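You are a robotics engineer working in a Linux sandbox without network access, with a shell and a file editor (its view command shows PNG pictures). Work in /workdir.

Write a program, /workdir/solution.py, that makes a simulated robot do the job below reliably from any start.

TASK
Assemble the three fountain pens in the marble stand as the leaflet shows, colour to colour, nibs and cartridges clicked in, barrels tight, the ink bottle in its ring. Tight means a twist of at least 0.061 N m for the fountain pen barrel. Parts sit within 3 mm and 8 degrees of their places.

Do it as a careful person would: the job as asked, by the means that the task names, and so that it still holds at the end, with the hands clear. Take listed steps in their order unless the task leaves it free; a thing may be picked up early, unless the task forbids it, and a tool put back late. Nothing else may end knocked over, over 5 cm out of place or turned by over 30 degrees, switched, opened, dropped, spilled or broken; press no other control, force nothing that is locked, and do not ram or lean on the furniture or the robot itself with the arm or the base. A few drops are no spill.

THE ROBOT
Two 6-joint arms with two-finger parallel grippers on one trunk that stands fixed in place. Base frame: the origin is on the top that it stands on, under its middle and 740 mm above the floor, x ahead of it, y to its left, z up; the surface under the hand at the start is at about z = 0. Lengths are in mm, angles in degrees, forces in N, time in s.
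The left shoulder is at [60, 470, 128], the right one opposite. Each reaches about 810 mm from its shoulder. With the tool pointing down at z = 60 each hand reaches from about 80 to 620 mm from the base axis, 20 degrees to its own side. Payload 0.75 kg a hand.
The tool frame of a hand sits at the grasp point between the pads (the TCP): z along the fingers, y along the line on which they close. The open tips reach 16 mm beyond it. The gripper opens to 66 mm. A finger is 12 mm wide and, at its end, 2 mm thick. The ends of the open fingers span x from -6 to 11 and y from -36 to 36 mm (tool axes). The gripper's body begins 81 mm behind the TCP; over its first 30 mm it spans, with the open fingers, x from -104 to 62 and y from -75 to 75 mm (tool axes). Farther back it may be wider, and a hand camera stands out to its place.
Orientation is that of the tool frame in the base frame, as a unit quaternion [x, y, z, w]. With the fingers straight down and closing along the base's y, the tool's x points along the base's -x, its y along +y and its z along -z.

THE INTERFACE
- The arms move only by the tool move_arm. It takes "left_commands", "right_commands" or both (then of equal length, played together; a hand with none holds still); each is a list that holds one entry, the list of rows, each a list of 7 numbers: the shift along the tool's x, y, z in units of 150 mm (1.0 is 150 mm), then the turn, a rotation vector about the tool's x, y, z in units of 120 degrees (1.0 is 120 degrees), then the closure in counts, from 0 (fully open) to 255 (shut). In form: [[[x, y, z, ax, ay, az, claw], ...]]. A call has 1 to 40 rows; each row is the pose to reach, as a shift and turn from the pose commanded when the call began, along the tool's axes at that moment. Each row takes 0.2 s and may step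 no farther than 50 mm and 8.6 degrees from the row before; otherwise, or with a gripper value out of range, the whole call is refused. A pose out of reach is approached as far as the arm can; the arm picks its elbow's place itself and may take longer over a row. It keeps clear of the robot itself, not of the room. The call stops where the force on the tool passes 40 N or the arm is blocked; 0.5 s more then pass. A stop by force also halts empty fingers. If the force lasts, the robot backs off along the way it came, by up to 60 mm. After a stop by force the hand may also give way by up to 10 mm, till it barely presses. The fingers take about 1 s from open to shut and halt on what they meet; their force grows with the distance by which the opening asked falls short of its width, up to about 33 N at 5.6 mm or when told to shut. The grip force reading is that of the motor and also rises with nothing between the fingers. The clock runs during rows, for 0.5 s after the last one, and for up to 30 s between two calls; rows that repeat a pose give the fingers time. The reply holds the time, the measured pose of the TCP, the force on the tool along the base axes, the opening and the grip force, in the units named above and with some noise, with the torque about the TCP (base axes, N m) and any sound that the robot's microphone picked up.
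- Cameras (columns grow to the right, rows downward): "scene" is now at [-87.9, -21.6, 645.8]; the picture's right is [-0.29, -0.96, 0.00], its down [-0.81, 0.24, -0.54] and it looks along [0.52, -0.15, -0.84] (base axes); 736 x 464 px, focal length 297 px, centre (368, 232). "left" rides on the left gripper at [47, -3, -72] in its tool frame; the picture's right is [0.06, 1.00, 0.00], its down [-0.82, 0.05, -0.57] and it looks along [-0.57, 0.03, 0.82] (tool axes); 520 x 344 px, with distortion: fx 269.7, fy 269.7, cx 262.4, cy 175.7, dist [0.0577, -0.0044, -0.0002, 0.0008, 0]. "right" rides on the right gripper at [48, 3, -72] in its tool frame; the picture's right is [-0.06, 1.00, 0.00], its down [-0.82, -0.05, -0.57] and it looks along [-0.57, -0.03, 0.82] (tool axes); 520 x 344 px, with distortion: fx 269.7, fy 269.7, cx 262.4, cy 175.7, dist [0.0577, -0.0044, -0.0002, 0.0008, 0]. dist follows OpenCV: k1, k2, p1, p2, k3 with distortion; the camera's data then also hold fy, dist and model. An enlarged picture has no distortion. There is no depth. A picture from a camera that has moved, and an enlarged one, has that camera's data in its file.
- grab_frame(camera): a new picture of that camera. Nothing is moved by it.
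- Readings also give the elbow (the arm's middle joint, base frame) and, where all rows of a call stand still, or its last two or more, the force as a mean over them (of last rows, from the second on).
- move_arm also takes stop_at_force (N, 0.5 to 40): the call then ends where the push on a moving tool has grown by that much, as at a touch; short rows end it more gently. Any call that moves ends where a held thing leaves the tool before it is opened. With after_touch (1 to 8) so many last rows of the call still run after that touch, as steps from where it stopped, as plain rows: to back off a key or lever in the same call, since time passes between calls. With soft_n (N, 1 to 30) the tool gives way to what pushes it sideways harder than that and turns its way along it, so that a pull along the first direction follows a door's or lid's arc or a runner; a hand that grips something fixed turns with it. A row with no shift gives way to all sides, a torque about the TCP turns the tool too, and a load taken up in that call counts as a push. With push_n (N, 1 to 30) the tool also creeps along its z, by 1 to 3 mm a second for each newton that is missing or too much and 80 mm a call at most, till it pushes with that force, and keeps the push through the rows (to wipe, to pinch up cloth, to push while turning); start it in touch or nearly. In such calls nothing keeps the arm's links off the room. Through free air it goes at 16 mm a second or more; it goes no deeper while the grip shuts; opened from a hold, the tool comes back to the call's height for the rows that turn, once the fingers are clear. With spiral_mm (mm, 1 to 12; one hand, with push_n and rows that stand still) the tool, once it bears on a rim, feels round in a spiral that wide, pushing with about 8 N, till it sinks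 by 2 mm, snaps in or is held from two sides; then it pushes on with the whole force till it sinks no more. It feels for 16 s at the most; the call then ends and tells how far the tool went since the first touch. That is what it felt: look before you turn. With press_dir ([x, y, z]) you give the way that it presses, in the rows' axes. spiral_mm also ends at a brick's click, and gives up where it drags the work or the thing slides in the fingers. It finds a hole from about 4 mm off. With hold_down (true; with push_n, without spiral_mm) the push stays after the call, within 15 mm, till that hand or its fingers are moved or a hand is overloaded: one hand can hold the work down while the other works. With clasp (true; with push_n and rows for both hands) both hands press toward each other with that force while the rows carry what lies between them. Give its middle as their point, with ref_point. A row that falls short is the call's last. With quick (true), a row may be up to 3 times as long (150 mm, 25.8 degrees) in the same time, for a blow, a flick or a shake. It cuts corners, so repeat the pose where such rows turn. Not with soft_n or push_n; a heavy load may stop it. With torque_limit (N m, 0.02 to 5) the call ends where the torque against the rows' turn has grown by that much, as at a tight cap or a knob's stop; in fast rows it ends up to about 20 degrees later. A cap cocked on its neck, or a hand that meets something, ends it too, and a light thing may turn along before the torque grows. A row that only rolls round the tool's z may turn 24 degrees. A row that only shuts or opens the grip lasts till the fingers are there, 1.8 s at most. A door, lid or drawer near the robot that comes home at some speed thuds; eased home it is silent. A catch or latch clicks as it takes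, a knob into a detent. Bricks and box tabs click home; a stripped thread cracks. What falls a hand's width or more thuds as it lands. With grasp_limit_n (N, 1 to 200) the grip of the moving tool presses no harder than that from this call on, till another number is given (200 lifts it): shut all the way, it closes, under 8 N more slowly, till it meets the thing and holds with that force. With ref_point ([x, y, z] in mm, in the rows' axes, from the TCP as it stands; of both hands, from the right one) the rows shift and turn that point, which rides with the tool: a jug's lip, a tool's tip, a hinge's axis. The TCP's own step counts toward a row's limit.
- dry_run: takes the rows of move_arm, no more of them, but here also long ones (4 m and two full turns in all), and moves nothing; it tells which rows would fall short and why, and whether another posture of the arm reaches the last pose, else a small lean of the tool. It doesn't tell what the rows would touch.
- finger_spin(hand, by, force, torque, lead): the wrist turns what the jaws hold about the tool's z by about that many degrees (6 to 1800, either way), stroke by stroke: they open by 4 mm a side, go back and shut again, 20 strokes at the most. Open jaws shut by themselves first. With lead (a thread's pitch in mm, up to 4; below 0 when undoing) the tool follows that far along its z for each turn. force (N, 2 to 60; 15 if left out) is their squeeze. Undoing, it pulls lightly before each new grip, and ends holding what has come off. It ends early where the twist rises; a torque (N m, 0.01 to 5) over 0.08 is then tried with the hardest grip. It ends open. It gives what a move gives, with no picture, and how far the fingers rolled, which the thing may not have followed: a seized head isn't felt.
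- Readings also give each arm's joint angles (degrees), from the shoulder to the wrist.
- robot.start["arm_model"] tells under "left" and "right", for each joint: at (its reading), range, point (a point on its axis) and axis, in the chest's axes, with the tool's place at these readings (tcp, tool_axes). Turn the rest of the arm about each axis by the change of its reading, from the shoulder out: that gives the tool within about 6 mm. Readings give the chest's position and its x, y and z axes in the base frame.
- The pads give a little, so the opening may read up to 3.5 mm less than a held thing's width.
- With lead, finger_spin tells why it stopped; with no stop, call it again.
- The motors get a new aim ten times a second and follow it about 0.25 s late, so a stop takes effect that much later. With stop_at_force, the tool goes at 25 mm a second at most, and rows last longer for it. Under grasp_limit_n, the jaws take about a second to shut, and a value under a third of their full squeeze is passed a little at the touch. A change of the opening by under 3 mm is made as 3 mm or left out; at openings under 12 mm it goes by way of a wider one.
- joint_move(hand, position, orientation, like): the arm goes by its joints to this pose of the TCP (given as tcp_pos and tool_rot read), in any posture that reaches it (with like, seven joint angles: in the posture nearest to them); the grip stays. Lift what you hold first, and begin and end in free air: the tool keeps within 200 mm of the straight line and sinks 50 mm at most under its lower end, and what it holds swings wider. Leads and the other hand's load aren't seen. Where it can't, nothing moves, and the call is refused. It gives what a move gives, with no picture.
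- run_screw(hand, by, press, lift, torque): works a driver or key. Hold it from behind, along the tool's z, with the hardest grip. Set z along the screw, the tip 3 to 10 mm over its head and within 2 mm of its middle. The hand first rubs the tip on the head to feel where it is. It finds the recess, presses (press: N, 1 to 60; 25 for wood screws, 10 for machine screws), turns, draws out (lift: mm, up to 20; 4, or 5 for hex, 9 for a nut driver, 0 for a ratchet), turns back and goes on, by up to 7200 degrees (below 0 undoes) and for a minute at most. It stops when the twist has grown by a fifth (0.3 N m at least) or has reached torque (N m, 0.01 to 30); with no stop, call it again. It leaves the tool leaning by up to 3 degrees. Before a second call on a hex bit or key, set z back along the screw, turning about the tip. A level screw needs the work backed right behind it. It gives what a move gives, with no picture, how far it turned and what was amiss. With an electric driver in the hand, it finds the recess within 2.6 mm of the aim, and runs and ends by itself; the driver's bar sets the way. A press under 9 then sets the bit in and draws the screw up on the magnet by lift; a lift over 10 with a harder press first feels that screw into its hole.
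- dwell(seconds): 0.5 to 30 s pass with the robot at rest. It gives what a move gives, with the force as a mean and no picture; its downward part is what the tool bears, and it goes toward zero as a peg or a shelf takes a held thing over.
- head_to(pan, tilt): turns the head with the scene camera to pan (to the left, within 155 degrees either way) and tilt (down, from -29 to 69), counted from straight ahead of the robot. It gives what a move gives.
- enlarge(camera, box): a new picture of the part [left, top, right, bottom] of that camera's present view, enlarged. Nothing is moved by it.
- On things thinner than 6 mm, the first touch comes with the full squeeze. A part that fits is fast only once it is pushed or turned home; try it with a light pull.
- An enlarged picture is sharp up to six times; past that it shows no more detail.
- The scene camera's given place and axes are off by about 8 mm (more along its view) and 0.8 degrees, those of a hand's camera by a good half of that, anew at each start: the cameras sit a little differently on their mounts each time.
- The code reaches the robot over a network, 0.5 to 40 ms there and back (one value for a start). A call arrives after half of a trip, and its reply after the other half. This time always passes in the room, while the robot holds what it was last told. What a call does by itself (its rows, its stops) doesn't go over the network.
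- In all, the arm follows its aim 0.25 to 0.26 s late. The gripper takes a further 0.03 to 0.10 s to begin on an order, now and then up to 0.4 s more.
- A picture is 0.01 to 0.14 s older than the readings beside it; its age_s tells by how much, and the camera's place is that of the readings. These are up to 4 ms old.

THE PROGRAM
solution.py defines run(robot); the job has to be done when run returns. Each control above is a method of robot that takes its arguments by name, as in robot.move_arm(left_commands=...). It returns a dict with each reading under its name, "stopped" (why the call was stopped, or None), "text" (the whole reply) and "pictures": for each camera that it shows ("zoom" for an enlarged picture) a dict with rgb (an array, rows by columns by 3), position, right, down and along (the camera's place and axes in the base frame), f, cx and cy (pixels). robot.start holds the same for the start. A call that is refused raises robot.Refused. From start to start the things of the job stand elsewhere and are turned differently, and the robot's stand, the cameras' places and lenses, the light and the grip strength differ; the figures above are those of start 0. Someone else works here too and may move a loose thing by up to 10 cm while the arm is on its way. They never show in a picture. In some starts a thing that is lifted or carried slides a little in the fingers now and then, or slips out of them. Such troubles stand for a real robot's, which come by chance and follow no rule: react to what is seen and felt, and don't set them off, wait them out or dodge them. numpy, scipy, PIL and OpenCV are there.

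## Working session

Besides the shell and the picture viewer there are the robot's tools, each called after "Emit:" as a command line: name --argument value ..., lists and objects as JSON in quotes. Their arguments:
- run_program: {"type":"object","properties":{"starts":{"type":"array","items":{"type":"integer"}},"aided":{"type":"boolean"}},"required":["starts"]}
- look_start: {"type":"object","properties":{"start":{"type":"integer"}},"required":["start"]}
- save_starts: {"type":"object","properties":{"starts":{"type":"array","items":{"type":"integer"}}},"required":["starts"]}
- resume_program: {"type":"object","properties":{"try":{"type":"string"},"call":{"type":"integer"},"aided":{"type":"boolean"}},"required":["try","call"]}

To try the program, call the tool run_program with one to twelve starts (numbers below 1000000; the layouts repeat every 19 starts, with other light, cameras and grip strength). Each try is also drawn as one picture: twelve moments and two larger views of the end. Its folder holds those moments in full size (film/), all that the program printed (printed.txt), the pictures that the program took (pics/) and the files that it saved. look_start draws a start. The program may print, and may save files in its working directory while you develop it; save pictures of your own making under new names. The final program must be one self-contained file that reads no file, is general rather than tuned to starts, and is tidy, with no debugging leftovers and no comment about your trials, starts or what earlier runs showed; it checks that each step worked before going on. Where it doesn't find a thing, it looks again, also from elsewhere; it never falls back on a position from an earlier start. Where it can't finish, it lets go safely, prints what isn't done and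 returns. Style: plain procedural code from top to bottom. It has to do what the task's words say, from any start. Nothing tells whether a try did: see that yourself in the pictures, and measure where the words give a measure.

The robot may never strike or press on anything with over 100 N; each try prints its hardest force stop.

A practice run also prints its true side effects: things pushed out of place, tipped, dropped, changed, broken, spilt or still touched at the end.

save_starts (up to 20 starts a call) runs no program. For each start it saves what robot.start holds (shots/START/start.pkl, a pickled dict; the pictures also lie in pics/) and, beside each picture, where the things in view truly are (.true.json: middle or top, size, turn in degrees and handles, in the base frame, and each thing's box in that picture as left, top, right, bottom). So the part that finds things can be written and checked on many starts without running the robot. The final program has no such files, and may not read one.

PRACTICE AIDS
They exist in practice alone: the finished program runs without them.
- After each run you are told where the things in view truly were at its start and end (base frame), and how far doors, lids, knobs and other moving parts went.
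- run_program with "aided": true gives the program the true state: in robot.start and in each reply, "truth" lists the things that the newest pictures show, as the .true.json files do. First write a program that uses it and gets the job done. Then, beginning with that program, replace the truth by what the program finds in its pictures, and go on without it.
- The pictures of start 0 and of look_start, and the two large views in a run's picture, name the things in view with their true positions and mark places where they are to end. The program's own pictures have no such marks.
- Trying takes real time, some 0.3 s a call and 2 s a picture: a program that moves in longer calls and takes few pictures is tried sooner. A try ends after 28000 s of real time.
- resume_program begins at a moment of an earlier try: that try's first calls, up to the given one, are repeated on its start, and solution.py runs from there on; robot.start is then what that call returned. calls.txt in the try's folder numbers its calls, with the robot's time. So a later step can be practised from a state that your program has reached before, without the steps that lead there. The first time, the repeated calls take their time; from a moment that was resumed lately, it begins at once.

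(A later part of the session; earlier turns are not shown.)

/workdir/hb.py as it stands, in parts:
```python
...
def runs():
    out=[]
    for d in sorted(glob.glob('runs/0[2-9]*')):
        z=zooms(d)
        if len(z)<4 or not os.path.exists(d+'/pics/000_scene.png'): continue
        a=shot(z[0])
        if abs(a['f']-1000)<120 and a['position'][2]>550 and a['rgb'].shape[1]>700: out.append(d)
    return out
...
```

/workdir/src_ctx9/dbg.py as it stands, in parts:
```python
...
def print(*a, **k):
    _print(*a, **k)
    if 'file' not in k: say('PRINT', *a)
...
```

Emit:
run_program --starts '[124,125,126,128,129,130,131,132,133,134,135,146]'

```text
start 124: the program ran to its end; ended at 1421 s after 801 calls; force stops 0; side effects: none; picture: runs/045_start124/film.png
truly, at the start (base frame, mm): marble pen stand middle [310.0, -4.0, 24.0], turned -2.0 degrees; fountain pen cap middle [347.0, 164.0, 29.0], turned 56.0 degrees; fountain pen cap middle [176.0, -79.0, 29.0], turned -22.0 degrees; fountain pen cap middle [251.0, -132.0, 29.0], turned 53.0 degrees; ink bottle middle [311.0, -398.0, 27.0], turned 84.0 degrees; nib section middle [227.0, 165.0, 44.0], turned 76.0 degrees; ink cartridge middle [332.0, -214.0, 37.0], turned 76.0 degrees; fountain pen barrel middle [398.0, -184.0, 57.0], turned 76.0 degrees; nib section middle [249.0, 252.0, 44.0], turned 76.0 degrees; ink cartridge middle [343.0, -170.0, 37.0], turned 76.0 degrees; fountain pen barrel middle [387.0, -228.0, 57.0], turned 76.0 degrees; nib section middle [238.0, 209.0, 44.0], turned 76.0 degrees; ink cartridge middle [353.0, -127.0, 37.0], turned 76.0 degrees; fountain pen barrel middle [409.0, -140.0, 57.0], turned 76.0 degrees; nib holder middle [209.0, 216.0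, 27.0], turned -104.0 degrees; cartridge holder middle [372.0, -178.0, 16.0], turned -104.0 degrees
truly, at the end (base frame, mm): marble pen stand middle [310.0, -5.0, 24.0], turned -2.0 degrees; fountain pen cap middle [230.0, 4.0, 53.0], turned 113.0 degrees; fountain pen cap middle [334.0, 1.0, 53.0], turned -6.0 degrees; ink bottle middle [391.0, -7.0, 51.0], turned -84.0 degrees; fountain pen barrel middle [230.0, 4.0, 131.0], turned -35.0 degrees; ink cartridge middle [282.0, 2.0, 111.0], turned 71.0 degrees; fountain pen barrel middle [282.0, 2.0, 131.0], turned 71.0 degrees; nib section middle [334.0, 0.0, 72.0], turned 10.0 degrees; ink cartridge middle [334.0, 0.0, 111.0], turned 69.0 degrees; fountain pen barrel middle [334.0, 0.0, 131.0], turned 100.0 degrees; letter block middle [247.0, 465.0, 21.0], turned -90.0 degrees; letter block middle [247.0, 515.0, 21.0], turned -90.0 degrees; letter block middle [313.0, 515.0, 21.0], turned -90.0 degrees; blue type tray middle [280.0, 490.0, 6.0], turned -90.0 degrees; thumb nut middle [405.0, 540.0, 7.0], turned 90.0 degrees; header stamp block middle [265.0, 720.0, 32.0], turned -90.0 degrees
The three pens and the bottle are in the stand.

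start 125: the program ran to its end; ended at 1434 s after 792 calls; force stops 0; side effects: none; picture: runs/045_start125/film.png
truly, at the start (base frame, mm): marble pen stand middle [256.0, -27.0, 24.0], turned 174.0 degrees; fountain pen cap middle [220.0, -150.0, 29.0], turned -180.0 degrees; fountain pen cap middle [65.0, 97.0, 29.0], turned -160.0 degrees; fountain pen cap middle [368.0, -133.0, 29.0], turned -156.0 degrees; ink bottle middle [366.0, 149.0, 27.0], turned 146.0 degrees; nib section middle [245.0, 92.0, 44.0], turned 70.0 degrees; ink cartridge middle [206.0, -400.0, 37.0], turned 80.0 degrees; fountain pen barrel middle [270.0, -365.0, 57.0], turned 80.0 degrees; nib section middle [275.0, 177.0, 44.0], turned 70.0 degrees; ink cartridge middle [214.0, -355.0, 37.0], turned 80.0 degrees; fountain pen barrel middle [262.0, -409.0, 57.0], turned 80.0 degrees; nib section middle [260.0, 135.0, 44.0], turned 70.0 degrees; ink cartridge middle [221.0, -311.0, 37.0], turned 80.0 degrees; fountain pen barrel middle [278.0, -321.0, 57.0], turned 80.0 degrees; thumb nut middle [405.0, 490.0, 7.0], turned 90.0 degrees; letter block middle [313.0, 465.0, 21.0], turned -90.0 degrees
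truly, at the end (base frame, mm): marble pen stand middle [256.0, -27.0, 24.0], turned 174.0 degrees; fountain pen cap middle [231.0, -31.0, 53.0], turned 51.0 degrees; ink bottle middle [174.0, -19.0, 51.0], turned 110.0 degrees; fountain pen barrel middle [335.0, -41.0, 131.0], turned -127.0 degrees; fountain pen barrel middle [283.0, -36.0, 131.0], turned -88.0 degrees; fountain pen barrel middle [231.0, -31.0, 131.0], turned -110.0 degrees; letter block middle [247.0, 465.0, 21.0], turned -90.0 degrees; letter block middle [247.0, 415.0, 21.0], turned -90.0 degrees; letter block middle [313.0, 465.0, 21.0], turned -90.0 degrees; blue type tray middle [280.0, 440.0, 6.0], turned -90.0 degrees; cartridge holder middle [243.0, -360.0, 16.0], turned -100.0 degrees; thumb nut middle [405.0, 490.0, 7.0], turned 90.0 degrees; header stamp block middle [265.0, 670.0, 32.0], turned -90.0 degrees; clamp frame middle [370.0, 670.0, 18.0], turned -90.0 degrees; frame rest middle [370.0, 670.0, 7.0], turned -90.0 degrees
The three pens and the bottle are in the stand.

start 126: the program ran to its end; ended at 1388 s after 774 calls; force stops 0; side effects: none; picture: runs/045_start126/film.png
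truly, at the start (base frame, mm): marble pen stand middle [286.0, -131.0, 24.0], turned 0.0 degrees; fountain pen cap middle [417.0, 45.0, 29.0], turned -170.0 degrees; fountain pen cap middle [362.0, 247.0, 29.0], turned -23.0 degrees; fountain pen cap middle [302.0, -25.0, 29.0], turned -165.0 degrees; ink bottle middle [334.0, 78.0, 27.0], turned -155.0 degrees; nib section middle [231.0, 67.0, 44.0], turned 88.0 degrees; ink cartridge middle [124.0, -306.0, 37.0], turned 60.0 degrees; fountain pen barrel middle [196.0, -295.0, 57.0], turned 60.0 degrees; nib section middle [235.0, 157.0, 44.0], turned 88.0 degrees; ink cartridge middle [146.0, -267.0, 37.0], turned 60.0 degrees; fountain pen barrel middle [173.0, -334.0, 57.0], turned 60.0 degrees; nib section middle [233.0, 112.0, 44.0], turned 88.0 degrees; ink cartridge middle [169.0, -228.0, 37.0], turned 60.0 degrees; fountain pen barrel middle [218.0, -256.0, 57.0], turned 60.0 degrees; letter block middle [313.0, 515.0, 21.0], turned -90.0 degrees; thumb nut middle [405.0, 540.0, 7.0], turned 90.0 degrees
truly, at the end (base frame, mm): marble pen stand middle [286.0, -131.0, 24.0], turned 0.0 degrees; fountain pen cap middle [206.0, -124.0, 53.0], turned 178.0 degrees; fountain pen cap middle [258.0, -125.0, 53.0], turned -124.0 degrees; fountain pen cap middle [310.0, -125.0, 53.0], turned 179.0 degrees; ink bottle middle [369.0, -131.0, 51.0], turned -33.0 degrees; fountain pen barrel middle [206.0, -124.0, 131.0], turned 105.0 degrees; fountain pen barrel middle [258.0, -125.0, 131.0], turned -47.0 degrees; fountain pen barrel middle [310.0, -125.0, 131.0], turned 60.0 degrees; letter block middle [247.0, 465.0, 21.0], turned -90.0 degrees; letter block middle [247.0, 515.0, 21.0], turned -90.0 degrees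; letter block middle [313.0, 515.0, 21.0], turned -90.0 degrees; blue type tray middle [280.0, 490.0, 6.0], turned -90.0 degrees; thumb nut middle [405.0, 540.0, 7.0], turned 90.0 degrees; cartridge holder middle [173.0, -282.0, 16.0], turned -120.0 degrees; header stamp block middle [265.0, 720.0, 32.0], turned -90.0 degrees; clamp frame middle [370.0, 720.0, 18.0], turned -90.0 degrees
The three pens and the bottle are in the stand.

start 128: the program ran to its end; ended at 1352 s after 768 calls; force stops 0; side effects: none; picture: runs/045_start128/film.png
truly, at the start (base frame, mm): marble pen stand middle [190.0, -10.0, 24.0], turned 21.0 degrees; fountain pen cap middle [172.0, 265.0, 29.0], turned -178.0 degrees; fountain pen cap middle [307.0, 356.0, 29.0], turned 78.0 degrees; fountain pen cap middle [112.0, 165.0, 29.0], turned -62.0 degrees; ink bottle middle [365.0, -298.0, 27.0], turned 157.0 degrees; nib section middle [327.0, 159.0, 44.0], turned 77.0 degrees; ink cartridge middle [143.0, -260.0, 37.0], turned 110.0 degrees; fountain pen barrel middle [181.0, -198.0, 57.0], turned 110.0 degrees; nib section middle [348.0, 246.0, 44.0], turned 77.0 degrees; ink cartridge middle [127.0, -218.0, 37.0], turned 110.0 degrees; fountain pen barrel middle [196.0, -240.0, 57.0], turned 110.0 degrees; nib section middle [338.0, 202.0, 44.0], turned 77.0 degrees; ink cartridge middle [111.0, -176.0, 37.0], turned 110.0 degrees; fountain pen barrel middle [165.0, -156.0, 57.0], turned 110.0 degrees; letter block middle [313.0, 565.0, 21.0], turned -90.0 degrees; thumb nut middle [405.0, 590.0, 7.0], turned 90.0 degrees
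truly, at the end (base frame, mm): marble pen stand middle [190.0, -10.0, 24.0], turned 21.0 degrees; fountain pen cap middle [113.0, -33.0, 53.0], turned 137.0 degrees; fountain pen cap middle [162.0, -14.0, 53.0], turned 77.0 degrees; fountain pen cap middle [210.0, 4.0, 53.0], turned -44.0 degrees; ink bottle middle [267.0, 20.0, 51.0], turned -122.0 degrees; fountain pen barrel middle [113.0, -33.0, 131.0], turned 62.0 degrees; fountain pen barrel middle [162.0, -14.0, 131.0], turned 128.0 degrees; fountain pen barrel middle [210.0, 4.0, 131.0], turned -37.0 degrees; letter block middle [247.0, 515.0, 21.0], turned -90.0 degrees; letter block middle [247.0, 565.0, 21.0], turned -90.0 degrees; letter block middle [313.0, 565.0, 21.0], turned -90.0 degrees; blue type tray middle [280.0, 540.0, 6.0], turned -90.0 degrees; thumb nut middle [405.0, 590.0, 7.0], turned 90.0 degrees; nib holder middle [308.0, 209.0, 27.0], turned -103.0 degrees; cartridge holder middle [155.0, -208.0, 16.0], turned -70.0 degrees; header stamp block middle [265.0, 770.0, 32.0], turned -90.0 degrees
The three pens and the bottle are in the stand.

start 129: the program ran to its end; ended at 1409 s after 773 calls; force stops 0; side effects: none; picture: runs/045_start129/film.png
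truly, at the start (base frame, mm): marble pen stand middle [251.0, 15.0, 24.0], turned -87.0 degrees; fountain pen cap middle [186.0, 258.0, 29.0], turned 16.0 degrees; fountain pen cap middle [362.0, 346.0, 29.0], turned -79.0 degrees; fountain pen cap middle [337.0, 119.0, 29.0], turned 76.0 degrees; ink bottle middle [379.0, 40.0, 27.0], turned 33.0 degrees; nib section middle [375.0, 190.0, 44.0], turned 91.0 degrees; ink cartridge middle [288.0, -307.0, 37.0], turned 98.0 degrees; fountain pen barrel middle [338.0, -255.0, 57.0], turned 98.0 degrees; nib section middle [373.0, 280.0, 44.0], turned 91.0 degrees; ink cartridge middle [282.0, -263.0, 37.0], turned 98.0 degrees; fountain pen barrel middle [344.0, -299.0, 57.0], turned 98.0 degrees; nib section middle [374.0, 235.0, 44.0], turned 91.0 degrees; ink cartridge middle [275.0, -218.0, 37.0], turned 98.0 degrees; fountain pen barrel middle [332.0, -210.0, 57.0], turned 98.0 degrees; nib holder middle [344.0, 234.0, 27.0], turned -89.0 degrees; cartridge holder middle [311.0, -259.0, 16.0], turned -82.0 degrees
truly, at the end (base frame, mm): marble pen stand middle [251.0, 15.0, 24.0], turned -87.0 degrees; fountain pen cap middle [252.0, 96.0, 53.0], turned -91.0 degrees; fountain pen cap middle [255.0, 44.0, 53.0], turned 148.0 degrees; fountain pen cap middle [259.0, -8.0, 53.0], turned -29.0 degrees; ink bottle middle [256.0, -66.0, 51.0], turned 37.0 degrees; fountain pen barrel middle [252.0, 96.0, 131.0], turned 22.0 degrees; nib section middle [255.0, 44.0, 72.0], turned 45.0 degrees; fountain pen barrel middle [255.0, 44.0, 131.0], turned 127.0 degrees; nib section middle [259.0, -8.0, 72.0], turned 47.0 degrees; fountain pen barrel middle [259.0, -8.0, 131.0], turned -50.0 degrees; letter block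 middle [247.0, 515.0, 21.0], turned -90.0 degrees; letter block middle [247.0, 565.0, 21.0], turned -90.0 degrees; letter block middle [313.0, 565.0, 21.0], turned -90.0 degrees; blue type tray middle [280.0, 540.0, 6.0], turned -90.0 degrees; thumb nut middle [405.0, 590.0, 7.0], turned 90.0 degrees; cartridge holder middle [310.0, -261.0, 16.0], turned -82.0 degrees
The three pens and the bottle are in the stand.

start 130: the program ran to its end; ended at 1436 s after 782 calls; force stops 0; side effects: none; picture: runs/045_start130/film.png
truly, at the start (base frame, mm): marble pen stand middle [181.0, 20.0, 24.0], turned -122.0 degrees; fountain pen cap middle [81.0, 253.0, 29.0], turned -112.0 degrees; fountain pen cap middle [307.0, 45.0, 29.0], turned 143.0 degrees; fountain pen cap middle [391.0, 144.0, 29.0], turned -38.0 degrees; ink bottle middle [396.0, -117.0, 27.0], turned 42.0 degrees; nib section middle [277.0, 236.0, 44.0], turned 95.0 degrees; ink cartridge middle [284.0, -314.0, 37.0], turned 124.0 degrees; fountain pen barrel middle [306.0, -245.0, 57.0], turned 124.0 degrees; nib section middle [270.0, 326.0, 44.0], turned 95.0 degrees; ink cartridge middle [258.0, -277.0, 37.0], turned 124.0 degrees; fountain pen barrel middle [331.0, -282.0, 57.0], turned 124.0 degrees; nib section middle [274.0, 281.0, 44.0], turned 95.0 degrees; ink cartridge middle [233.0, -240.0, 37.0], turned 124.0 degrees; fountain pen barrel middle [280.0, -208.0, 57.0], turned 124.0 degrees; letter block middle [313.0, 565.0, 21.0], turned -90.0 degrees; thumb nut middle [405.0, 590.0, 7.0], turned 90.0 degrees
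truly, at the end (base frame, mm): marble pen stand middle [181.0, 20.0, 24.0], turned -122.0 degrees; fountain pen cap middle [228.0, 84.0, 53.0], turned 113.0 degrees; fountain pen cap middle [201.0, 40.0, 53.0], turned 54.0 degrees; fountain pen cap middle [173.0, -4.0, 53.0], turned 178.0 degrees; ink bottle middle [137.0, -49.0, 51.0], turned 85.0 degrees; fountain pen barrel middle [228.0, 84.0, 131.0], turned 88.0 degrees; fountain pen barrel middle [201.0, 40.0, 131.0], turned 149.0 degrees; fountain pen barrel middle [173.0, -4.0, 131.0], turned 63.0 degrees; letter block middle [247.0, 515.0, 21.0], turned -90.0 degrees; letter block middle [247.0, 565.0, 21.0], turned -90.0 degrees; letter block middle [313.0, 565.0, 21.0], turned -90.0 degrees; blue type tray middle [280.0, 540.0, 6.0], turned -90.0 degrees; nib holder middle [244.0, 279.0, 27.0], turned -85.0 degrees; cartridge holder middle [282.0, -261.0, 16.0], turned -56.0 degrees; thumb nut middle [405.0, 590.0, 7.0], turned 90.0 degrees; header stamp block middle [265.0, 770.0, 32.0], turned -90.0 degrees
The three pens and the bottle are in the stand.

start 131: the program ran to its end; ended at 1413 s after 775 calls; force stops 0; side effects: none; picture: runs/045_start131/film.png
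truly, at the start (base frame, mm): marble pen stand middle [273.0, -28.0, 24.0], turned -86.0 degrees; fountain pen cap middle [366.0, 125.0, 29.0], turned -40.0 degrees; fountain pen cap middle [142.0, -68.0, 29.0], turned 151.0 degrees; fountain pen cap middle [85.0, -81.0, 29.0], turned 59.0 degrees; ink bottle middle [75.0, -197.0, 27.0], turned -33.0 degrees; nib section middle [259.0, 162.0, 44.0], turned 105.0 degrees; ink cartridge middle [233.0, -303.0, 37.0], turned 89.0 degrees; fountain pen barrel middle [291.0, -259.0, 57.0], turned 89.0 degrees; nib section middle [236.0, 249.0, 44.0], turned 105.0 degrees; ink cartridge middle [234.0, -258.0, 37.0], turned 89.0 degrees; fountain pen barrel middle [290.0, -304.0, 57.0], turned 89.0 degrees; nib section middle [248.0, 205.0, 44.0], turned 105.0 degrees; ink cartridge middle [235.0, -213.0, 37.0], turned 89.0 degrees; fountain pen barrel middle [292.0, -214.0, 57.0], turned 89.0 degrees; letter block middle [313.0, 515.0, 21.0], turned -90.0 degrees; thumb nut middle [405.0, 540.0, 7.0], turned 90.0 degrees
truly, at the end (base frame, mm): marble pen stand middle [273.0, -28.0, 24.0], turned -86.0 degrees; fountain pen cap middle [273.0, 53.0, 53.0], turned -150.0 degrees; fountain pen cap middle [276.0, 1.0, 53.0], turned 29.0 degrees; fountain pen cap middle [280.0, -51.0, 53.0], turned 31.0 degrees; ink bottle middle [279.0, -109.0, 51.0], turned 60.0 degrees; fountain pen barrel middle [273.0, 53.0, 131.0], turned 73.0 degrees; fountain pen barrel middle [276.0, 1.0, 131.0], turned -3.0 degrees; fountain pen barrel middle [280.0, -51.0, 131.0], turned 59.0 degrees; letter block middle [247.0, 465.0, 21.0], turned -90.0 degrees; letter block middle [247.0, 515.0, 21.0], turned -90.0 degrees; letter block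 middle [313.0, 515.0, 21.0], turned -90.0 degrees; blue type tray middle [280.0, 490.0, 6.0], turned -90.0 degrees; thumb nut middle [405.0, 540.0, 7.0], turned 90.0 degrees; cartridge holder middle [264.0, -259.0, 16.0], turned -91.0 degrees; header stamp block middle [265.0, 720.0, 32.0], turned -90.0 degrees; nib holder middle [219.0, 197.0, 27.0], turned -75.0 degrees
The three pens and the bottle are in the stand.

start 132: the program ran to its end; ended at 1378 s after 774 calls; force stops 0; side effects: none; picture: runs/045_start132/film.png
truly, at the start (base frame, mm): marble pen stand middle [275.0, -27.0, 24.0], turned -86.0 degrees; fountain pen cap middle [220.0, 325.0, 29.0], turned -63.0 degrees; fountain pen cap middle [94.0, -52.0, 29.0], turned 180.0 degrees; fountain pen cap middle [378.0, 2.0, 29.0], turned -44.0 degrees; ink bottle middle [388.0, -113.0, 27.0], turned 1.0 degrees; nib section middle [123.0, 135.0, 44.0], turned 56.0 degrees; ink cartridge middle [294.0, -284.0, 37.0], turned 65.0 degrees; fountain pen barrel middle [365.0, -267.0, 57.0], turned 65.0 degrees; nib section middle [173.0, 209.0, 44.0], turned 56.0 degrees; ink cartridge middle [313.0, -243.0, 37.0], turned 65.0 degrees; fountain pen barrel middle [346.0, -308.0, 57.0], turned 65.0 degrees; nib section middle [148.0, 172.0, 44.0], turned 56.0 degrees; ink cartridge middle [333.0, -202.0, 37.0], turned 65.0 degrees; fountain pen barrel middle [384.0, -227.0, 57.0], turned 65.0 degrees; letter block middle [313.0, 515.0, 21.0], turned -90.0 degrees; thumb nut middle [405.0, 540.0, 7.0], turned 90.0 degrees
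truly, at the end (base frame, mm): marble pen stand middle [275.0, -26.0, 24.0], turned -86.0 degrees; fountain pen cap middle [275.0, 54.0, 53.0], turned -141.0 degrees; fountain pen cap middle [279.0, 2.0, 53.0], turned 91.0 degrees; fountain pen cap middle [283.0, -50.0, 53.0], turned -148.0 degrees; ink bottle middle [283.0, -108.0, 51.0], turned 6.0 degrees; fountain pen barrel middle [275.0, 54.0, 131.0], turned 72.0 degrees; fountain pen barrel middle [279.0, 2.0, 131.0], turned -24.0 degrees; fountain pen barrel middle [283.0, -50.0, 131.0], turned -30.0 degrees; letter block middle [247.0, 465.0, 21.0], turned -90.0 degrees; letter block middle [247.0, 515.0, 21.0], turned -90.0 degrees; letter block middle [313.0, 515.0, 21.0], turned -90.0 degrees; blue type tray middle [280.0, 490.0, 6.0], turned -90.0 degrees; thumb nut middle [405.0, 540.0, 7.0], turned 90.0 degrees; cartridge holder middle [340.0, -256.0, 16.0], turned -115.0 degrees; header stamp block middle [265.0, 720.0, 32.0], turned -90.0 degrees; clamp frame middle [370.0, 720.0, 18.0], turned -90.0 degrees
The three pens and the bottle are in the stand.

start 133: the program ran to its end; ended at 1436 s after 777 calls; force stops 0; side effects: none; picture: runs/045_start133/film.png
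truly, at the start (base frame, mm): marble pen stand middle [226.0, -106.0, 24.0], turned 169.0 degrees; fountain pen cap middle [418.0, 46.0, 29.0], turned -61.0 degrees; fountain pen cap middle [136.0, 99.0, 29.0], turned -67.0 degrees; fountain pen cap middle [102.0, 194.0, 29.0], turned -6.0 degrees; ink bottle middle [392.0, -366.0, 27.0], turned -49.0 degrees; nib section middle [404.0, 182.0, 44.0], turned 109.0 degrees; ink cartridge middle [119.0, -323.0, 37.0], turned 105.0 degrees; fountain pen barrel middle [163.0, -265.0, 57.0], turned 105.0 degrees; nib section middle [374.0, 266.0, 44.0], turned 109.0 degrees; ink cartridge middle [108.0, -279.0, 37.0], turned 105.0 degrees; fountain pen barrel middle [174.0, -308.0, 57.0], turned 105.0 degrees; nib section middle [389.0, 224.0, 44.0], turned 109.0 degrees; ink cartridge middle [96.0, -236.0, 37.0], turned 105.0 degrees; fountain pen barrel middle [151.0, -221.0, 57.0], turned 105.0 degrees; letter block middle [313.0, 515.0, 21.0], turned -90.0 degrees; thumb nut middle [405.0, 540.0, 7.0], turned 90.0 degrees
truly, at the end (base frame, mm): marble pen stand middle [226.0, -106.0, 24.0], turned 169.0 degrees; fountain pen cap middle [304.0, -126.0, 53.0], turned -132.0 degrees; fountain pen cap middle [253.0, -117.0, 53.0], turned 168.0 degrees; fountain pen cap middle [202.0, -107.0, 53.0], turned -135.0 degrees; ink bottle middle [146.0, -91.0, 51.0], turned -120.0 degrees; fountain pen barrel middle [304.0, -126.0, 131.0], turned 107.0 degrees; fountain pen barrel middle [253.0, -117.0, 131.0], turned -30.0 degrees; fountain pen barrel middle [202.0, -107.0, 131.0], turned -32.0 degrees; letter block middle [247.0, 465.0, 21.0], turned -90.0 degrees; letter block middle [247.0, 515.0, 21.0], turned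 -90.0 degrees; letter block middle [313.0, 515.0, 21.0], turned -90.0 degrees; blue type tray middle [280.0, 490.0, 6.0], turned -90.0 degrees; thumb nut middle [405.0, 540.0, 7.0], turned 90.0 degrees; cartridge holder middle [137.0, -272.0, 16.0], turned -75.0 degrees; header stamp block middle [265.0, 720.0, 32.0], turned -90.0 degrees; clamp frame middle [370.0, 720.0, 18.0], turned -90.0 degrees
The three pens and the bottle are in the stand.

start 134: the program ran to its end; ended at 1469 s after 799 calls; force stops 0; side effects: none; picture: runs/045_start134/film.png
truly, at the start (base frame, mm): marble pen stand middle [294.0, -30.0, 24.0], turned -89.0 degrees; fountain pen cap middle [152.0, 173.0, 29.0], turned -117.0 degrees; fountain pen cap middle [168.0, -119.0, 29.0], turned -53.0 degrees; fountain pen cap middle [83.0, 0.0, 29.0], turned 92.0 degrees; ink bottle middle [430.0, -2.0, 27.0], turned -28.0 degrees; nib section middle [323.0, 185.0, 44.0], turned 80.0 degrees; ink cartridge middle [86.0, -274.0, 37.0], turned 85.0 degrees; fountain pen barrel middle [147.0, -235.0, 57.0], turned 85.0 degrees; nib section middle [339.0, 273.0, 44.0], turned 80.0 degrees; ink cartridge middle [90.0, -229.0, 37.0], turned 85.0 degrees; fountain pen barrel middle [142.0, -280.0, 57.0], turned 85.0 degrees; nib section middle [331.0, 229.0, 44.0], turned 80.0 degrees; ink cartridge middle [94.0, -185.0, 37.0], turned 85.0 degrees; fountain pen barrel middle [151.0, -190.0, 57.0], turned 85.0 degrees; letter block middle [313.0, 515.0, 21.0], turned -90.0 degrees; thumb nut middle [405.0, 540.0, 7.0], turned 90.0 degrees
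truly, at the end (base frame, mm): marble pen stand middle [294.0, -30.0, 24.0], turned -89.0 degrees; fountain pen cap middle [298.0, 50.0, 53.0], turned 151.0 degrees; fountain pen cap middle [299.0, -2.0, 53.0], turned -154.0 degrees; fountain pen cap middle [300.0, -54.0, 53.0], turned 26.0 degrees; ink bottle middle [295.0, -111.0, 51.0], turned -11.0 degrees; fountain pen barrel middle [298.0, 50.0, 131.0], turned -155.0 degrees; fountain pen barrel middle [299.0, -2.0, 131.0], turned 156.0 degrees; fountain pen barrel middle [300.0, -54.0, 131.0], turned 5.0 degrees; letter block middle [247.0, 465.0, 21.0], turned -90.0 degrees; letter block middle [247.0, 515.0, 21.0], turned -90.0 degrees; letter block middle [313.0, 515.0, 21.0], turned -90.0 degrees; blue type tray middle [280.0, 490.0, 6.0], turned -90.0 degrees; thumb nut middle [405.0, 540.0, 7.0], turned 90.0 degrees; header stamp block middle [265.0, 720.0, 32.0], turned -90.0 degrees; nib holder middle [301.0, 235.0, 27.0], turned -100.0 degrees; cartridge holder middle [120.0, -232.0, 16.0], turned -95.0 degrees
The three pens and the bottle are in the stand.

start 135: the program ran to its end; ended at 1456 s after 768 calls; force stops 0; side effects: none; picture: runs/045_start135/film.png
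truly, at the start (base frame, mm): marble pen stand middle [157.0, -54.0, 24.0], turned -90.0 degrees; fountain pen cap middle [306.0, 256.0, 29.0], turned 126.0 degrees; fountain pen cap middle [262.0, 6.0, 29.0], turned 84.0 degrees; fountain pen cap middle [305.0, -33.0, 29.0], turned -174.0 degrees; ink bottle middle [342.0, -93.0, 27.0], turned -5.0 degrees; nib section middle [298.0, 91.0, 44.0], turned 84.0 degrees; ink cartridge middle [173.0, -345.0, 37.0], turned 113.0 degrees; fountain pen barrel middle [208.0, -282.0, 57.0], turned 113.0 degrees; nib section middle [308.0, 181.0, 44.0], turned 84.0 degrees; ink cartridge middle [156.0, -304.0, 37.0], turned 113.0 degrees; fountain pen barrel middle [225.0, -323.0, 57.0], turned 113.0 degrees; nib section middle [303.0, 136.0, 44.0], turned 84.0 degrees; ink cartridge middle [138.0, -262.0, 37.0], turned 113.0 degrees; fountain pen barrel middle [191.0, -240.0, 57.0], turned 113.0 degrees; letter block middle [313.0, 515.0, 21.0], turned -90.0 degrees; thumb nut middle [405.0, 540.0, 7.0], turned 90.0 degrees
truly, at the end (base frame, mm): marble pen stand middle [157.0, -53.0, 24.0], turned -90.0 degrees; fountain pen cap middle [163.0, 26.0, 53.0], turned 26.0 degrees; fountain pen cap middle [163.0, -25.0, 53.0], turned -33.0 degrees; fountain pen cap middle [163.0, -77.0, 53.0], turned 85.0 degrees; ink bottle middle [158.0, -135.0, 51.0], turned 100.0 degrees; fountain pen barrel middle [163.0, 26.0, 131.0], turned -167.0 degrees; fountain pen barrel middle [163.0, -25.0, 131.0], turned 19.0 degrees; fountain pen barrel middle [163.0, -78.0, 131.0], turned 17.0 degrees; letter block middle [247.0, 465.0, 21.0], turned -90.0 degrees; letter block middle [247.0, 515.0, 21.0], turned -90.0 degrees; letter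 block middle [313.0, 515.0, 21.0], turned -90.0 degrees; blue type tray middle [280.0, 490.0, 6.0], turned -90.0 degrees; cartridge holder middle [183.0, -292.0, 16.0], turned -67.0 degrees; thumb nut middle [405.0, 540.0, 7.0], turned 90.0 degrees; header stamp block middle [265.0, 720.0, 32.0], turned -90.0 degrees; clamp frame middle [370.0, 720.0, 18.0], turned -90.0 degrees
The three pens and the bottle are in the stand.

start 146: the program ran to its end; ended at 1554 s after 807 calls; force stops 0; side effects: none; picture: runs/045_start146/film.png
truly, at the start (base frame, mm): marble pen stand middle [28.0, -204.0, 24.0], turned -81.0 degrees; fountain pen cap middle [505.0, 180.0, 29.0], turned 24.0 degrees; fountain pen cap middle [281.0, -127.0, 29.0], turned -62.0 degrees; fountain pen cap middle [255.0, 25.0, 29.0], turned -19.0 degrees; ink bottle middle [269.0, -39.0, 27.0], turned 45.0 degrees; nib section middle [267.0, 175.0, 44.0], turned 77.0 degrees; ink cartridge middle [269.0, -318.0, 37.0], turned 103.0 degrees; fountain pen barrel middle [314.0, -261.0, 57.0], turned 103.0 degrees; nib section middle [287.0, 263.0, 44.0], turned 77.0 degrees; ink cartridge middle [258.0, -274.0, 37.0], turned 103.0 degrees; fountain pen barrel middle [324.0, -305.0, 57.0], turned 103.0 degrees; nib section middle [277.0, 219.0, 44.0], turned 77.0 degrees; ink cartridge middle [248.0, -230.0, 37.0], turned 103.0 degrees; fountain pen barrel middle [303.0, -217.0, 57.0], turned 103.0 degrees; letter block middle [313.0, 515.0, 21.0], turned -90.0 degrees; thumb nut middle [405.0, 540.0, 7.0], turned 90.0 degrees
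truly, at the end (base frame, mm): marble pen stand middle [28.0, -204.0, 24.0], turned -81.0 degrees; fountain pen cap middle [21.0, -125.0, 53.0], turned -86.0 degrees; fountain pen cap middle [30.0, -176.0, 53.0], turned -85.0 degrees; fountain pen cap middle [38.0, -227.0, 53.0], turned 34.0 degrees; ink bottle middle [41.0, -285.0, 51.0], turned 110.0 degrees; fountain pen barrel middle [21.0, -125.0, 131.0], turned 3.0 degrees; fountain pen barrel middle [30.0, -176.0, 131.0], turned 79.0 degrees; fountain pen barrel middle [38.0, -227.0, 131.0], turned -27.0 degrees; letter block middle [247.0, 465.0, 21.0], turned -90.0 degrees; letter block middle [247.0, 515.0, 21.0], turned -90.0 degrees; letter block middle [313.0, 515.0, 21.0], turned -90.0 degrees; blue type tray middle [280.0, 490.0, 6.0], turned -90.0 degrees; thumb nut middle [405.0, 540.0, 7.0], turned 90.0 degrees; cartridge holder middle [287.0, -268.0, 16.0], turned -76.0 degrees; nib holder middle [248.0, 225.0, 27.0], turned -103.0 degrees; header stamp block middle [265.0, 720.0, 32.0], turned -90.0 degrees
The three pens and the bottle are in the stand.
```

```bash
cd /workdir; sed -n 120,172p src/dbg.py; grep -n "barrel" -A400 runs/045_start146/trace.txt | grep -v "^--" | sed -n 1,90p | cut -c1-190
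```

```text
    return r
_find_again = find_again
def find_again(cell, thing):
    save('again_%d' % DBG['n']); return _find_again(cell, thing)
traced('set_down', lambda r, cell, arm: '%s' % cell['missing']['pose'][:3, 3], lambda *a: '')
traced('side_view', lambda r, cell, arm, target, hover: 'off %s worth %.0f' % ((r - hover)[:3, 3], _view_of(cell, arm, target, r)))
_view_of = view_of
traced('plan_grasp', lambda r, cell, part, arms: '%s around %d tilt %d cost %.1f' % (r[0]['name'], r[1], r[2], choose_grasp(cell, part, [r[0]], obstacles(cell, part))[0]))
traced('calibrate', lambda r, cell, arm: '%s error %s mount %s' % (arm['name'], arm['error'], to_twist(inv(arm['stated_mount']) @ arm['mount'])))
_lack = lack
def lack(*a):
    r = _lack(*a); DBG.setdefault('lacks', []).append(r); return r
def lacks():
    L = DBG.pop('lacks', []); return ' '.join('%.1f,%.1f,%.0f' % tuple(v) for v in L[:-1])
traced('creep', lambda r, *a: 'left %.1f: %s' % (r, lacks()))
traced('lower', lambda r, cell, arm, seat, *a: at_seat(cell, arm, seat))
traced('push', lambda r, cell, arm, seat, force: '%d N ' % force + at_seat(cell, arm, seat))
traced('choose_stroke', lambda r, *a: r and (r[0]['name'], r[1], r[2][-1] - r[2][0]))
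_twist = twist
def twist(*a):
    r = _twist(*a); DBG.setdefault('tw', []).append('%d:%d' % (5 * len(a[2]), 1000 * r)); return r
traced('stroke', lambda r, cell, arm, barrel, path: '%s %s z %.1f %s' % (r, ' '.join(DBG.pop('tw')), tool_pose(cell, arm)[2, 3], state(cell, arm)))
_routes = routes
def routes(arm, start, goal):
    for k, p in enumerate(_routes(arm, start, goal)):
        DBG['route'] = k; yield p
_travel = travel
def travel(cell, arm, goal):
    try: return _travel(cell, arm, goal)
    finally:
        if DBG['route'] > 60: say('  travel tried', DBG['route'] + 1, 'to', goal[:3, 3])
_ls = least_squares
def least_squares(*a, **k):
    r = _ls(*a, **k); say('    misses', np.abs(r.fun[10:]).reshape(-1, 6).max(1)); return r
_new_cell = new_cell
def new_cell(robot):
    if robot.start['clock'] > 1:
        name, DBG['skip'] = (open('/workdir/resume.txt').read().split() + [None])[:2]
        cell = {**pickle.load(open('/workdir/' + name, 'rb')), 'robot': robot, 'now': robot.start}
        DBG['skip'] = DBG['skip'] or name.split('cell_')[1][:-4]
        DBG['cell'] = cell
        for p in cell['parts']: p.update({k: v for k, v in new_thing(p['kind'], p['colour']).items() if k not in p})
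    else: DBG['cell'] = _new_cell(robot)
    return DBG['cell']
_print = print
def print(*a, **k):
    _print(*a, **k)
    if 'file' not in k: say('PRINT', *a)
_run = run
def run(robot):
    try: _run(Spy(robot))
    except Exception: print(traceback.format_exc()[-400:]); say(traceback.format_exc())
    finally: pickle.dump(DBG['log'], open('log.pkl', 'wb')); save('end'); say('end real %.0f' % (time.time() - DBG['t0']))
147:[417] saved red_barrel
148:[417] === red barrel t=791 real 882
149-[417]   plan_grasp right around 60 tilt 0 cost 0.0
150:[422]   look #59 red barrel m0.92 L79 moved [ 1.8 -0.2  0.6] lean [-0.2  0.1] yaw -0.0 
151-[422]   plan_grasp right around 60 tilt 0 cost 0.0
152:[426]   look #60 red barrel m0.92 L81 moved [-0.2 -0.1 -0.9] lean [-0.1  0.2] yaw -0.1 
153-[432]   creep left 0.2: 0.3,-0.8,-1 -0.3,-0.7,-1 -0.1,-0.3,-0 -0.6,0.1,-0 -0.2,0.6,-0
154-[434]   side_view off [11.3 11.3  4. ] worth 200
155-[436]   look #61 red cap m0.82 L236 moved [ 0.1 -0.5 -0.5] lean [-0.1  0.7] yaw -0.5 
156-[437]   load #62 m0.85 tip moved [-1.   0.6 -0.8] turn [-0.7 -0.3 -0.1] 
157-[455]   creep left 5.8: -0.1,-0.5,-1 0.2,0.1,-0 0.4,-1.6,-1 0.2,-0.2,-0 0.2,0.1,-1 0.3,-0.3,1 0.2,1.0,0 0.1,0.6,-2 0.4,-0.6,0 0.2,0.3,1 -0.3,0.5,-0 -0.2,-1.0,-0 -0.3,-0.5,-0 -0.6,0.4,-0 
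158-[455]   lower [-3.6 -0.8  2.8 -0.3  1.4  0.1] F [ 0.2  5.3 17.7] w 14.4 g 31
159:[459]   look #63 red barrel m0.81 L124 moved [-0.1 -1.2  0.8] lean [0.2 0.4] yaw 0.1 
160-[459]   choose_stroke ('right', -28, np.int64(225))
161:[463]   look #64 red barrel m0.97 L148 moved [-0.2 -0.3 -1.4] lean [0.6 0.6] yaw -0.2 
162:[467]   look #65 red barrel m0.95 L167 moved [ 0.6  0.1 -0.2] lean [0.7 0.8] yaw -0.1 
163-[473]   creep left 0.6: 0.6,-1.7,-1 0.4,-0.4,0 -0.5,-0.6,-0 -0.8,0.5,-0 -0.6,-0.6,-0
164-[480]   stroke False 40:46 40:82 40:22 40:-16 40:-35 30:46 z 158.1 F [ 4.7 -7.1 -2.8] w 14.2 g 31
165-[491]   stroke False 40:4 40:21 40:12 40:-11 40:33 30:28 z 157.8 F [ 3.3 -7.  -0.2] w 14.4 g 31
166-[502]   stroke False 40:-19 40:79 40:-6 40:-10 40:4 30:36 z 157.1 F [ 5.  -6.5 -0.3] w 14.2 g 31
167-[513]   stroke False 40:6 40:23 40:6 40:35 40:-15 30:0 z 156.5 F [ 3.7 -6.8 -0.9] w 14.4 g 31
168-[530]   stroke True 40:54 40:86 40:1 10:91 10:62 10:22 10:64 10:28 10:112 10:133 10:199 10:213 z 156.1 F [ 3.2 -5.9 -0.5] w 14.4 g 31
169:[534]   look #66 red barrel m0.93 L160 moved [ 0.6  0.4 -3.3] lean [-0.2  0. ] yaw -0.1 
170:[534] saved blue_barrel
171:[534] === blue barrel t=1034 real 1022
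172-[534]   plan_grasp right around 0 tilt 0 cost 0.0
173:[538]   look #67 blue barrel m0.91 L79 moved [-1.1  1.4  0.6] lean [-0.5  0.7] yaw -0.2 
174-[538]   plan_grasp right around 0 tilt 0 cost 0.0
175:[542]   look #68 blue barrel m0.93 L81 moved [ 0.1  0.1 -0.3] lean [-0.4  0.6] yaw -0.1 
176-[548]   creep left 0.2: -0.3,-1.0,-2 -0.3,-0.8,-1 -0.5,-0.2,-0 0.1,0.3,0 -0.4,-0.1,-0
177-[550]   side_view off [-11.3 -11.3   4. ] worth 204
178-[552]   look #69 blue cap m0.67 L218 moved [ 0.  -0.3 -0.1] lean [-0.4  0.2] yaw 0.2 
179-[553]   load #70 m0.86 tip moved [0.3 0.8 0.5] turn [-1.   0.2 -0.1] 
180-[571]   creep left 5.4: 1.3,-0.9,-1 0.3,-0.5,-1 -0.4,-0.3,-1 -0.6,-0.5,0 -0.8,0.0,-0 -0.2,0.4,-0 -0.2,-0.3,-0 -0.6,0.5,-0 0.8,-0.1,0 0.9,0.1,0 1.0,-0.3,-0 -0.2,-0.1,0 -0.1,0.0,-1 0.1,0.2
181-[571]   lower [-1.8  3.6  2.4  0.9  0.6 -0.1] F [-2.   5.1 19.1] w 14.4 g 31
182:[575]   look #71 blue barrel m0.72 L124 moved [ 0.1 -1.6  1. ] lean [0.2 0.4] yaw -0.4 
183-[575]   choose_stroke ('right', 0, np.int64(300))
184:[579]   look #72 blue barrel m0.73 L121 moved [0.6 0.4 0.1] lean [0.5 0.6] yaw -0.1 
185:[583]   look #73 blue barrel m0.84 L124 moved [ 0.1  0.3 -0. ] lean [0.6 0.7] yaw -0.1 
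186-[589]   creep left 0.2: -0.0,-0.6,-1 0.1,-0.3,-1 0.5,-0.5,-0 0.5,0.2,-0 0.3,-0.3,-0
187-[598]   stroke False 40:28 40:116 40:72 40:25 40:14 40:34 40:16 25:27 z 160.0 F [ 0.1 10.6  1.1] w 14.4 g 31
188-[611]   stroke False 40:40 40:39 40:51 40:78 40:89 40:68 40:56 25:62 z 159.9 F [0.2 7.7 1.9] w 13.8 g 31
189-[624]   stroke False 40:58 40:18 40:22 40:74 40:45 40:13 40:48 25:66 z 158.4 F [-0.5  5.5  5.5] w 13.9 g 31
190-[639]   stroke True 40:64 40:91 40:29 40:52 10:71 10:128 10:99 10:174 10:170 10:253 z 157.9 F [-0.8  4.6  2.4] w 13.9 g 31
191:[643]   look #74 blue barrel m0.80 L121 moved [-0.1 -1.  -3.7] lean [0.1 0.3] yaw 0.0 
192:[643] saved yellow_barrel
193:[643] === yellow barrel t=1254 real 1146
194-[643]   plan_grasp right around 0 tilt -15 cost 1.1
195:[647]   look #75 yellow barrel m0.89 L94 moved [-2.4  1.  -0. ] lean [-0.5  0.5] yaw -0.1 
196-[647]   plan_grasp right around 0 tilt -15 cost 1.1
197:[651]   look #76 yellow barrel m0.81 L101 moved [ 0.2  0.  -0.9] lean [-0.3  0.5] yaw -0.1 
198-[657]   creep left -0.2: 0.3,-1.4,-2 0.6,-0.8,-1 -0.3,-0.0,-0 0.1,-0.4,0 0.1,-0.3,0
199-[659]   side_view off [26.  0.  4.] worth 222
200-[662]   look #77 yellow cap m0.79 L269 moved [ 0.2 -0.6 -0.8] lean [0.6 0.3] yaw -0.2 
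201-[663]   load #78 m0.85 tip moved [ 0.6 -0.   0.9] turn [0.1 0.9 0.1] 
202-[681]   creep left 5.7: -0.4,-1.4,-2 -0.5,-0.6,-0 0.1,-0.1,-1 0.5,0.2,-1 0.5,0.3,-0 0.3,-0.9,1 -0.2,-0.3,-0 -0.1,0.7,-0 0.7,-0.1,0 0.1,0.3,-0 0.1,-0.4,1 -0.2,0.2,0 -0.4,-0.6,-0 -0.0,0.2,
203-[681]   lower [-2.2 -3.2  2.7 -0.7  1.  -0.2] F [ 0.2  4.6 24.2] w 14.4 g 31
204:[685]   look #79 yellow barrel m0.72 L152 moved [ 1.8 -1.8  0.2] lean [ 0.2 -0.2] yaw -0.0 
205-[685]   choose_stroke ('right', 0, np.int64(170))
206:[688]   look #80 yellow barrel m0.79 L121 moved [0.5 0.3 0.8] lean [ 0.3 -0. ] yaw -0.1 
207:[692]   look #81 yellow barrel m0.77 L124 moved [ 0.2 -0.2  0.2] lean [0.4 0. ] yaw -0.1 
208-[698]   creep left -0.0: 1.2,-1.2,-2 0.9,-0.2,-1 -0.1,-0.9,-1 -0.3,0.2,0 -0.2,0.3,0
209-[704]   stroke False 40:44 40:-17 40:58 40:41 15:26 z 159.3 F [0.6 7.1 1.9] w 14.4 g 31
210-[714]   stroke False 40:35 40:31 40:7 40:93 15:16 z 159.1 F [0.9 7.5 3.6] w 14.4 g 31
211-[724]   stroke False 40:22 40:110 40:67 40:54 15:43 z 158.9 F [-1.1  7.9  2.7] w 14.4 g 31
212-[734]   stroke False 40:63 40:87 40:45 40:35 15:37 z 158.6 F [0.5 6.8 1.4] w 14.2 g 31
213-[744]   stroke False 40:38 40:73 40:13 40:72 15:57 z 158.0 F [1.2 2.6 1.8] w 14.4 g 31
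214-[754]   stroke False 40:70 40:80 40:42 40:48 15:-3 z 157.4 F [-0.3  8.2  3.8] w 14.2 g 31
215-[768]   stroke True 10:26 10:58 10:67 10:70 10:0 10:153 10:163 10:257 10:253 z 156.7 F [ 1.4 -4.9  2.8] w 14.6 g 31
216:[772]   look #82 yellow barrel m0.74 L122 moved [-0.5 -0.7 -3.2] lean [0.3 0.8] yaw -0.1 
217-[772] saved bottle
218-[772] === bottle t=1489 real 1268
219-[772]   plan_grasp right around 105 tilt -54 cost 3.7
220-[776]   look #83 bottle m0.86 L161 moved [-1.4  3.  -2.5] lean [0.1 0.9] yaw -0.1 
221-[776]   plan_grasp right around 105 tilt -54 cost 3.7
222-[780]   look #84 bottle m0.90 L169 moved [ 0.1 -0.1 -0.2] lean [0.1 0.6] yaw -0.2 
223-[786]   creep left -0.3: 0.3,-0.1,-1 0.2,-0.0,-0 0.5,0.2,1 -0.7,0.6,0 0.4,-0.3,0
224-[788]   side_view off [35.4 35.4  4. ] worth 149
225-[790]   look #85 stand m0.91 L487 moved [-1.5 -0.5 -0.6] lean [0.2 0.2] yaw -0.3 
226-[791]   load #86 m0.79 tip moved [ 0.9 -0.1  2.5] turn [ 0.  -1.9 -0.1] 
227-[800]   creep left 2.9: -1.0,-1.2,-1 -1.5,-1.1,0 -0.4,-0.1,0 0.6,0.6,0 0.0,-0.5,-1 -0.8,-0.3,-0 -0.8,-0.3,-0 -0.3,-0.6,-3
228-[800]   lower [ 0.6 -0.1 -0.1  0.   0.1 -0.5] F [ 8.9 -2.3 19.2] w 25.4 g 31
229-[804]   look #87 bottle m0.87 L168 moved [-0.2 -0.1  0.2] lean [0.1 0.5] yaw 0.1 
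230-[807] PRINT The three pens and the bottle are in the stand.
231-[807] saved end
232-[807] end real 1301
```

View /workdir/runs/045_start146/film.png

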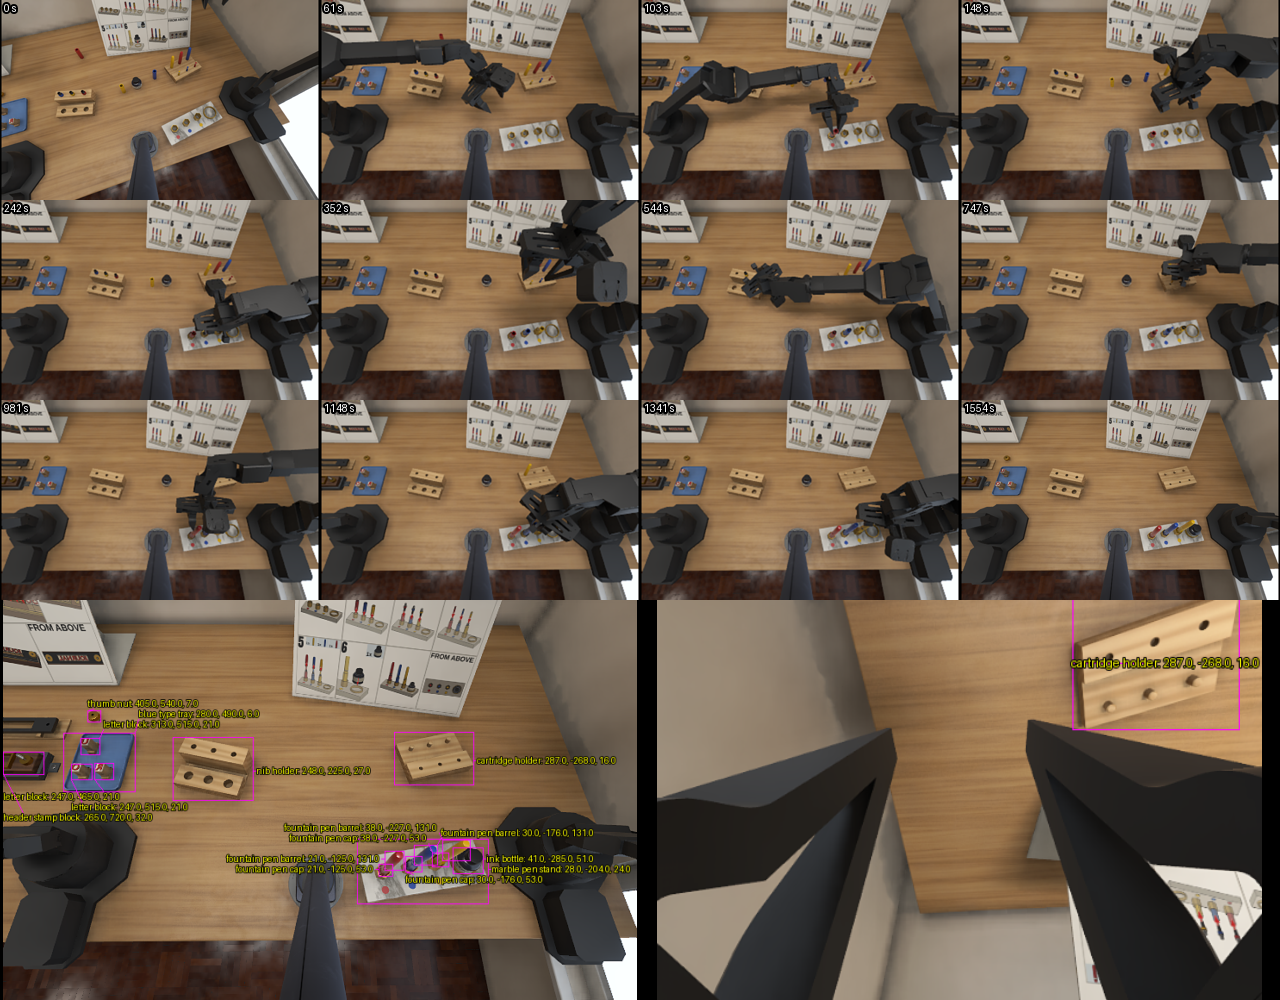

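```bash
cd /workdir; cat > nm.py <<'E'
"""Near misses in debug runs."""
import sys,glob,re,collections,numpy as np
M=collections.defaultdict(list); heard=collections.Counter(); T=[]; tot=[]
for d in sorted(glob.glob('runs/%s*'%sys.argv[1])):
    L=open(d+'/trace.txt').read().split('\n'); part=None; lowers=collections.Counter(); turned=0; notes=[]
    for l in L:
        if '===' in l: part=' '.join(l.split()[2:-3]); turned=0
        m=re.search(r'look #(\d+) (.*?) m([\d.]+) L(\d+) moved \[(.*?)\]',l)
        if m:
            M[m[2].split()[-1]].append((float(m[3]),d[5:],m[1])); mv=np.array(m[5].split(),float)
            if np.linalg.norm(mv)>14 and m[2]!='stand': notes.append('%s moved %s'%(m[2],mv))
        m=re.search(r'load #(\d+) m([\d.]+) tip moved \[(.*?)\]',l)
        if m:
            M['load'].append((float(m[2]),d[5:],m[1]))
            if np.linalg.norm(np.array(m[3].split(),float))>4.5: notes.append('%s slid %s'%(part,m[3]))
        if '  lower' in l: lowers[part]+=1
        if 'heard' in l: heard[re.sub(r'[\d.]+','',l.split('heard')[1])[:50]]+=1
        if 'PRINT' in l and 'The three' not in l or 'STOP' in l or 'DROP' in l or 'Traceback' in l: notes.append(l[:100])
        if '  stroke' in l:
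            v=re.findall(r'(\d+):(-?\d+)',l); turned+=sum(int(a) for a,b in v)
            if 'True' in l: T.append(max(int(b) for a,b in v[-4:])); tot.append(turned)
    notes+=['%s lowered %d'%(k,v) for k,v in lowers.items() if v>1]
    if notes: print(d[5:],'; '.join(notes))
for k,v in M.items(): print(k,len(v),sorted(v)[:2])
print(dict(heard)); print('torque',min(T),np.median(T),max(T),'turned',min(tot),max(tot),len(T))
E
python3 nm.py 045
```

```text
045_start124 blue barrel lowered 2
045_start125 red barrel lowered 2
045_start126 blue cap lowered 2
045_start146 blue nib moved [ 9.1 -8.4  6.6]; yellow nib moved [-9.2  8.6 -6.3]
stand 145 [(0.41, '045_start124', '19'), (0.49, '045_start146', '3')]
cap 218 [(0.5, '045_start124', '71'), (0.64, '045_start125', '63')]
load 159 [(0.79, '045_start146', '11'), (0.79, '045_start146', '86')]
nib 108 [(0.48, '045_start146', '38'), (0.55, '045_start146', '43')]
cartridge 108 [(0.81, '045_start146', '58'), (0.84, '045_start146', '54')]
barrel 216 [(0.72, '045_start134', '81'), (0.72, '045_start146', '71')]
bottle 36 [(0.86, '045_start146', '83'), (0.87, '045_start146', '87')]
{': snap': 72}
torque 180 244.5 275 turned 1115 1170 36
```

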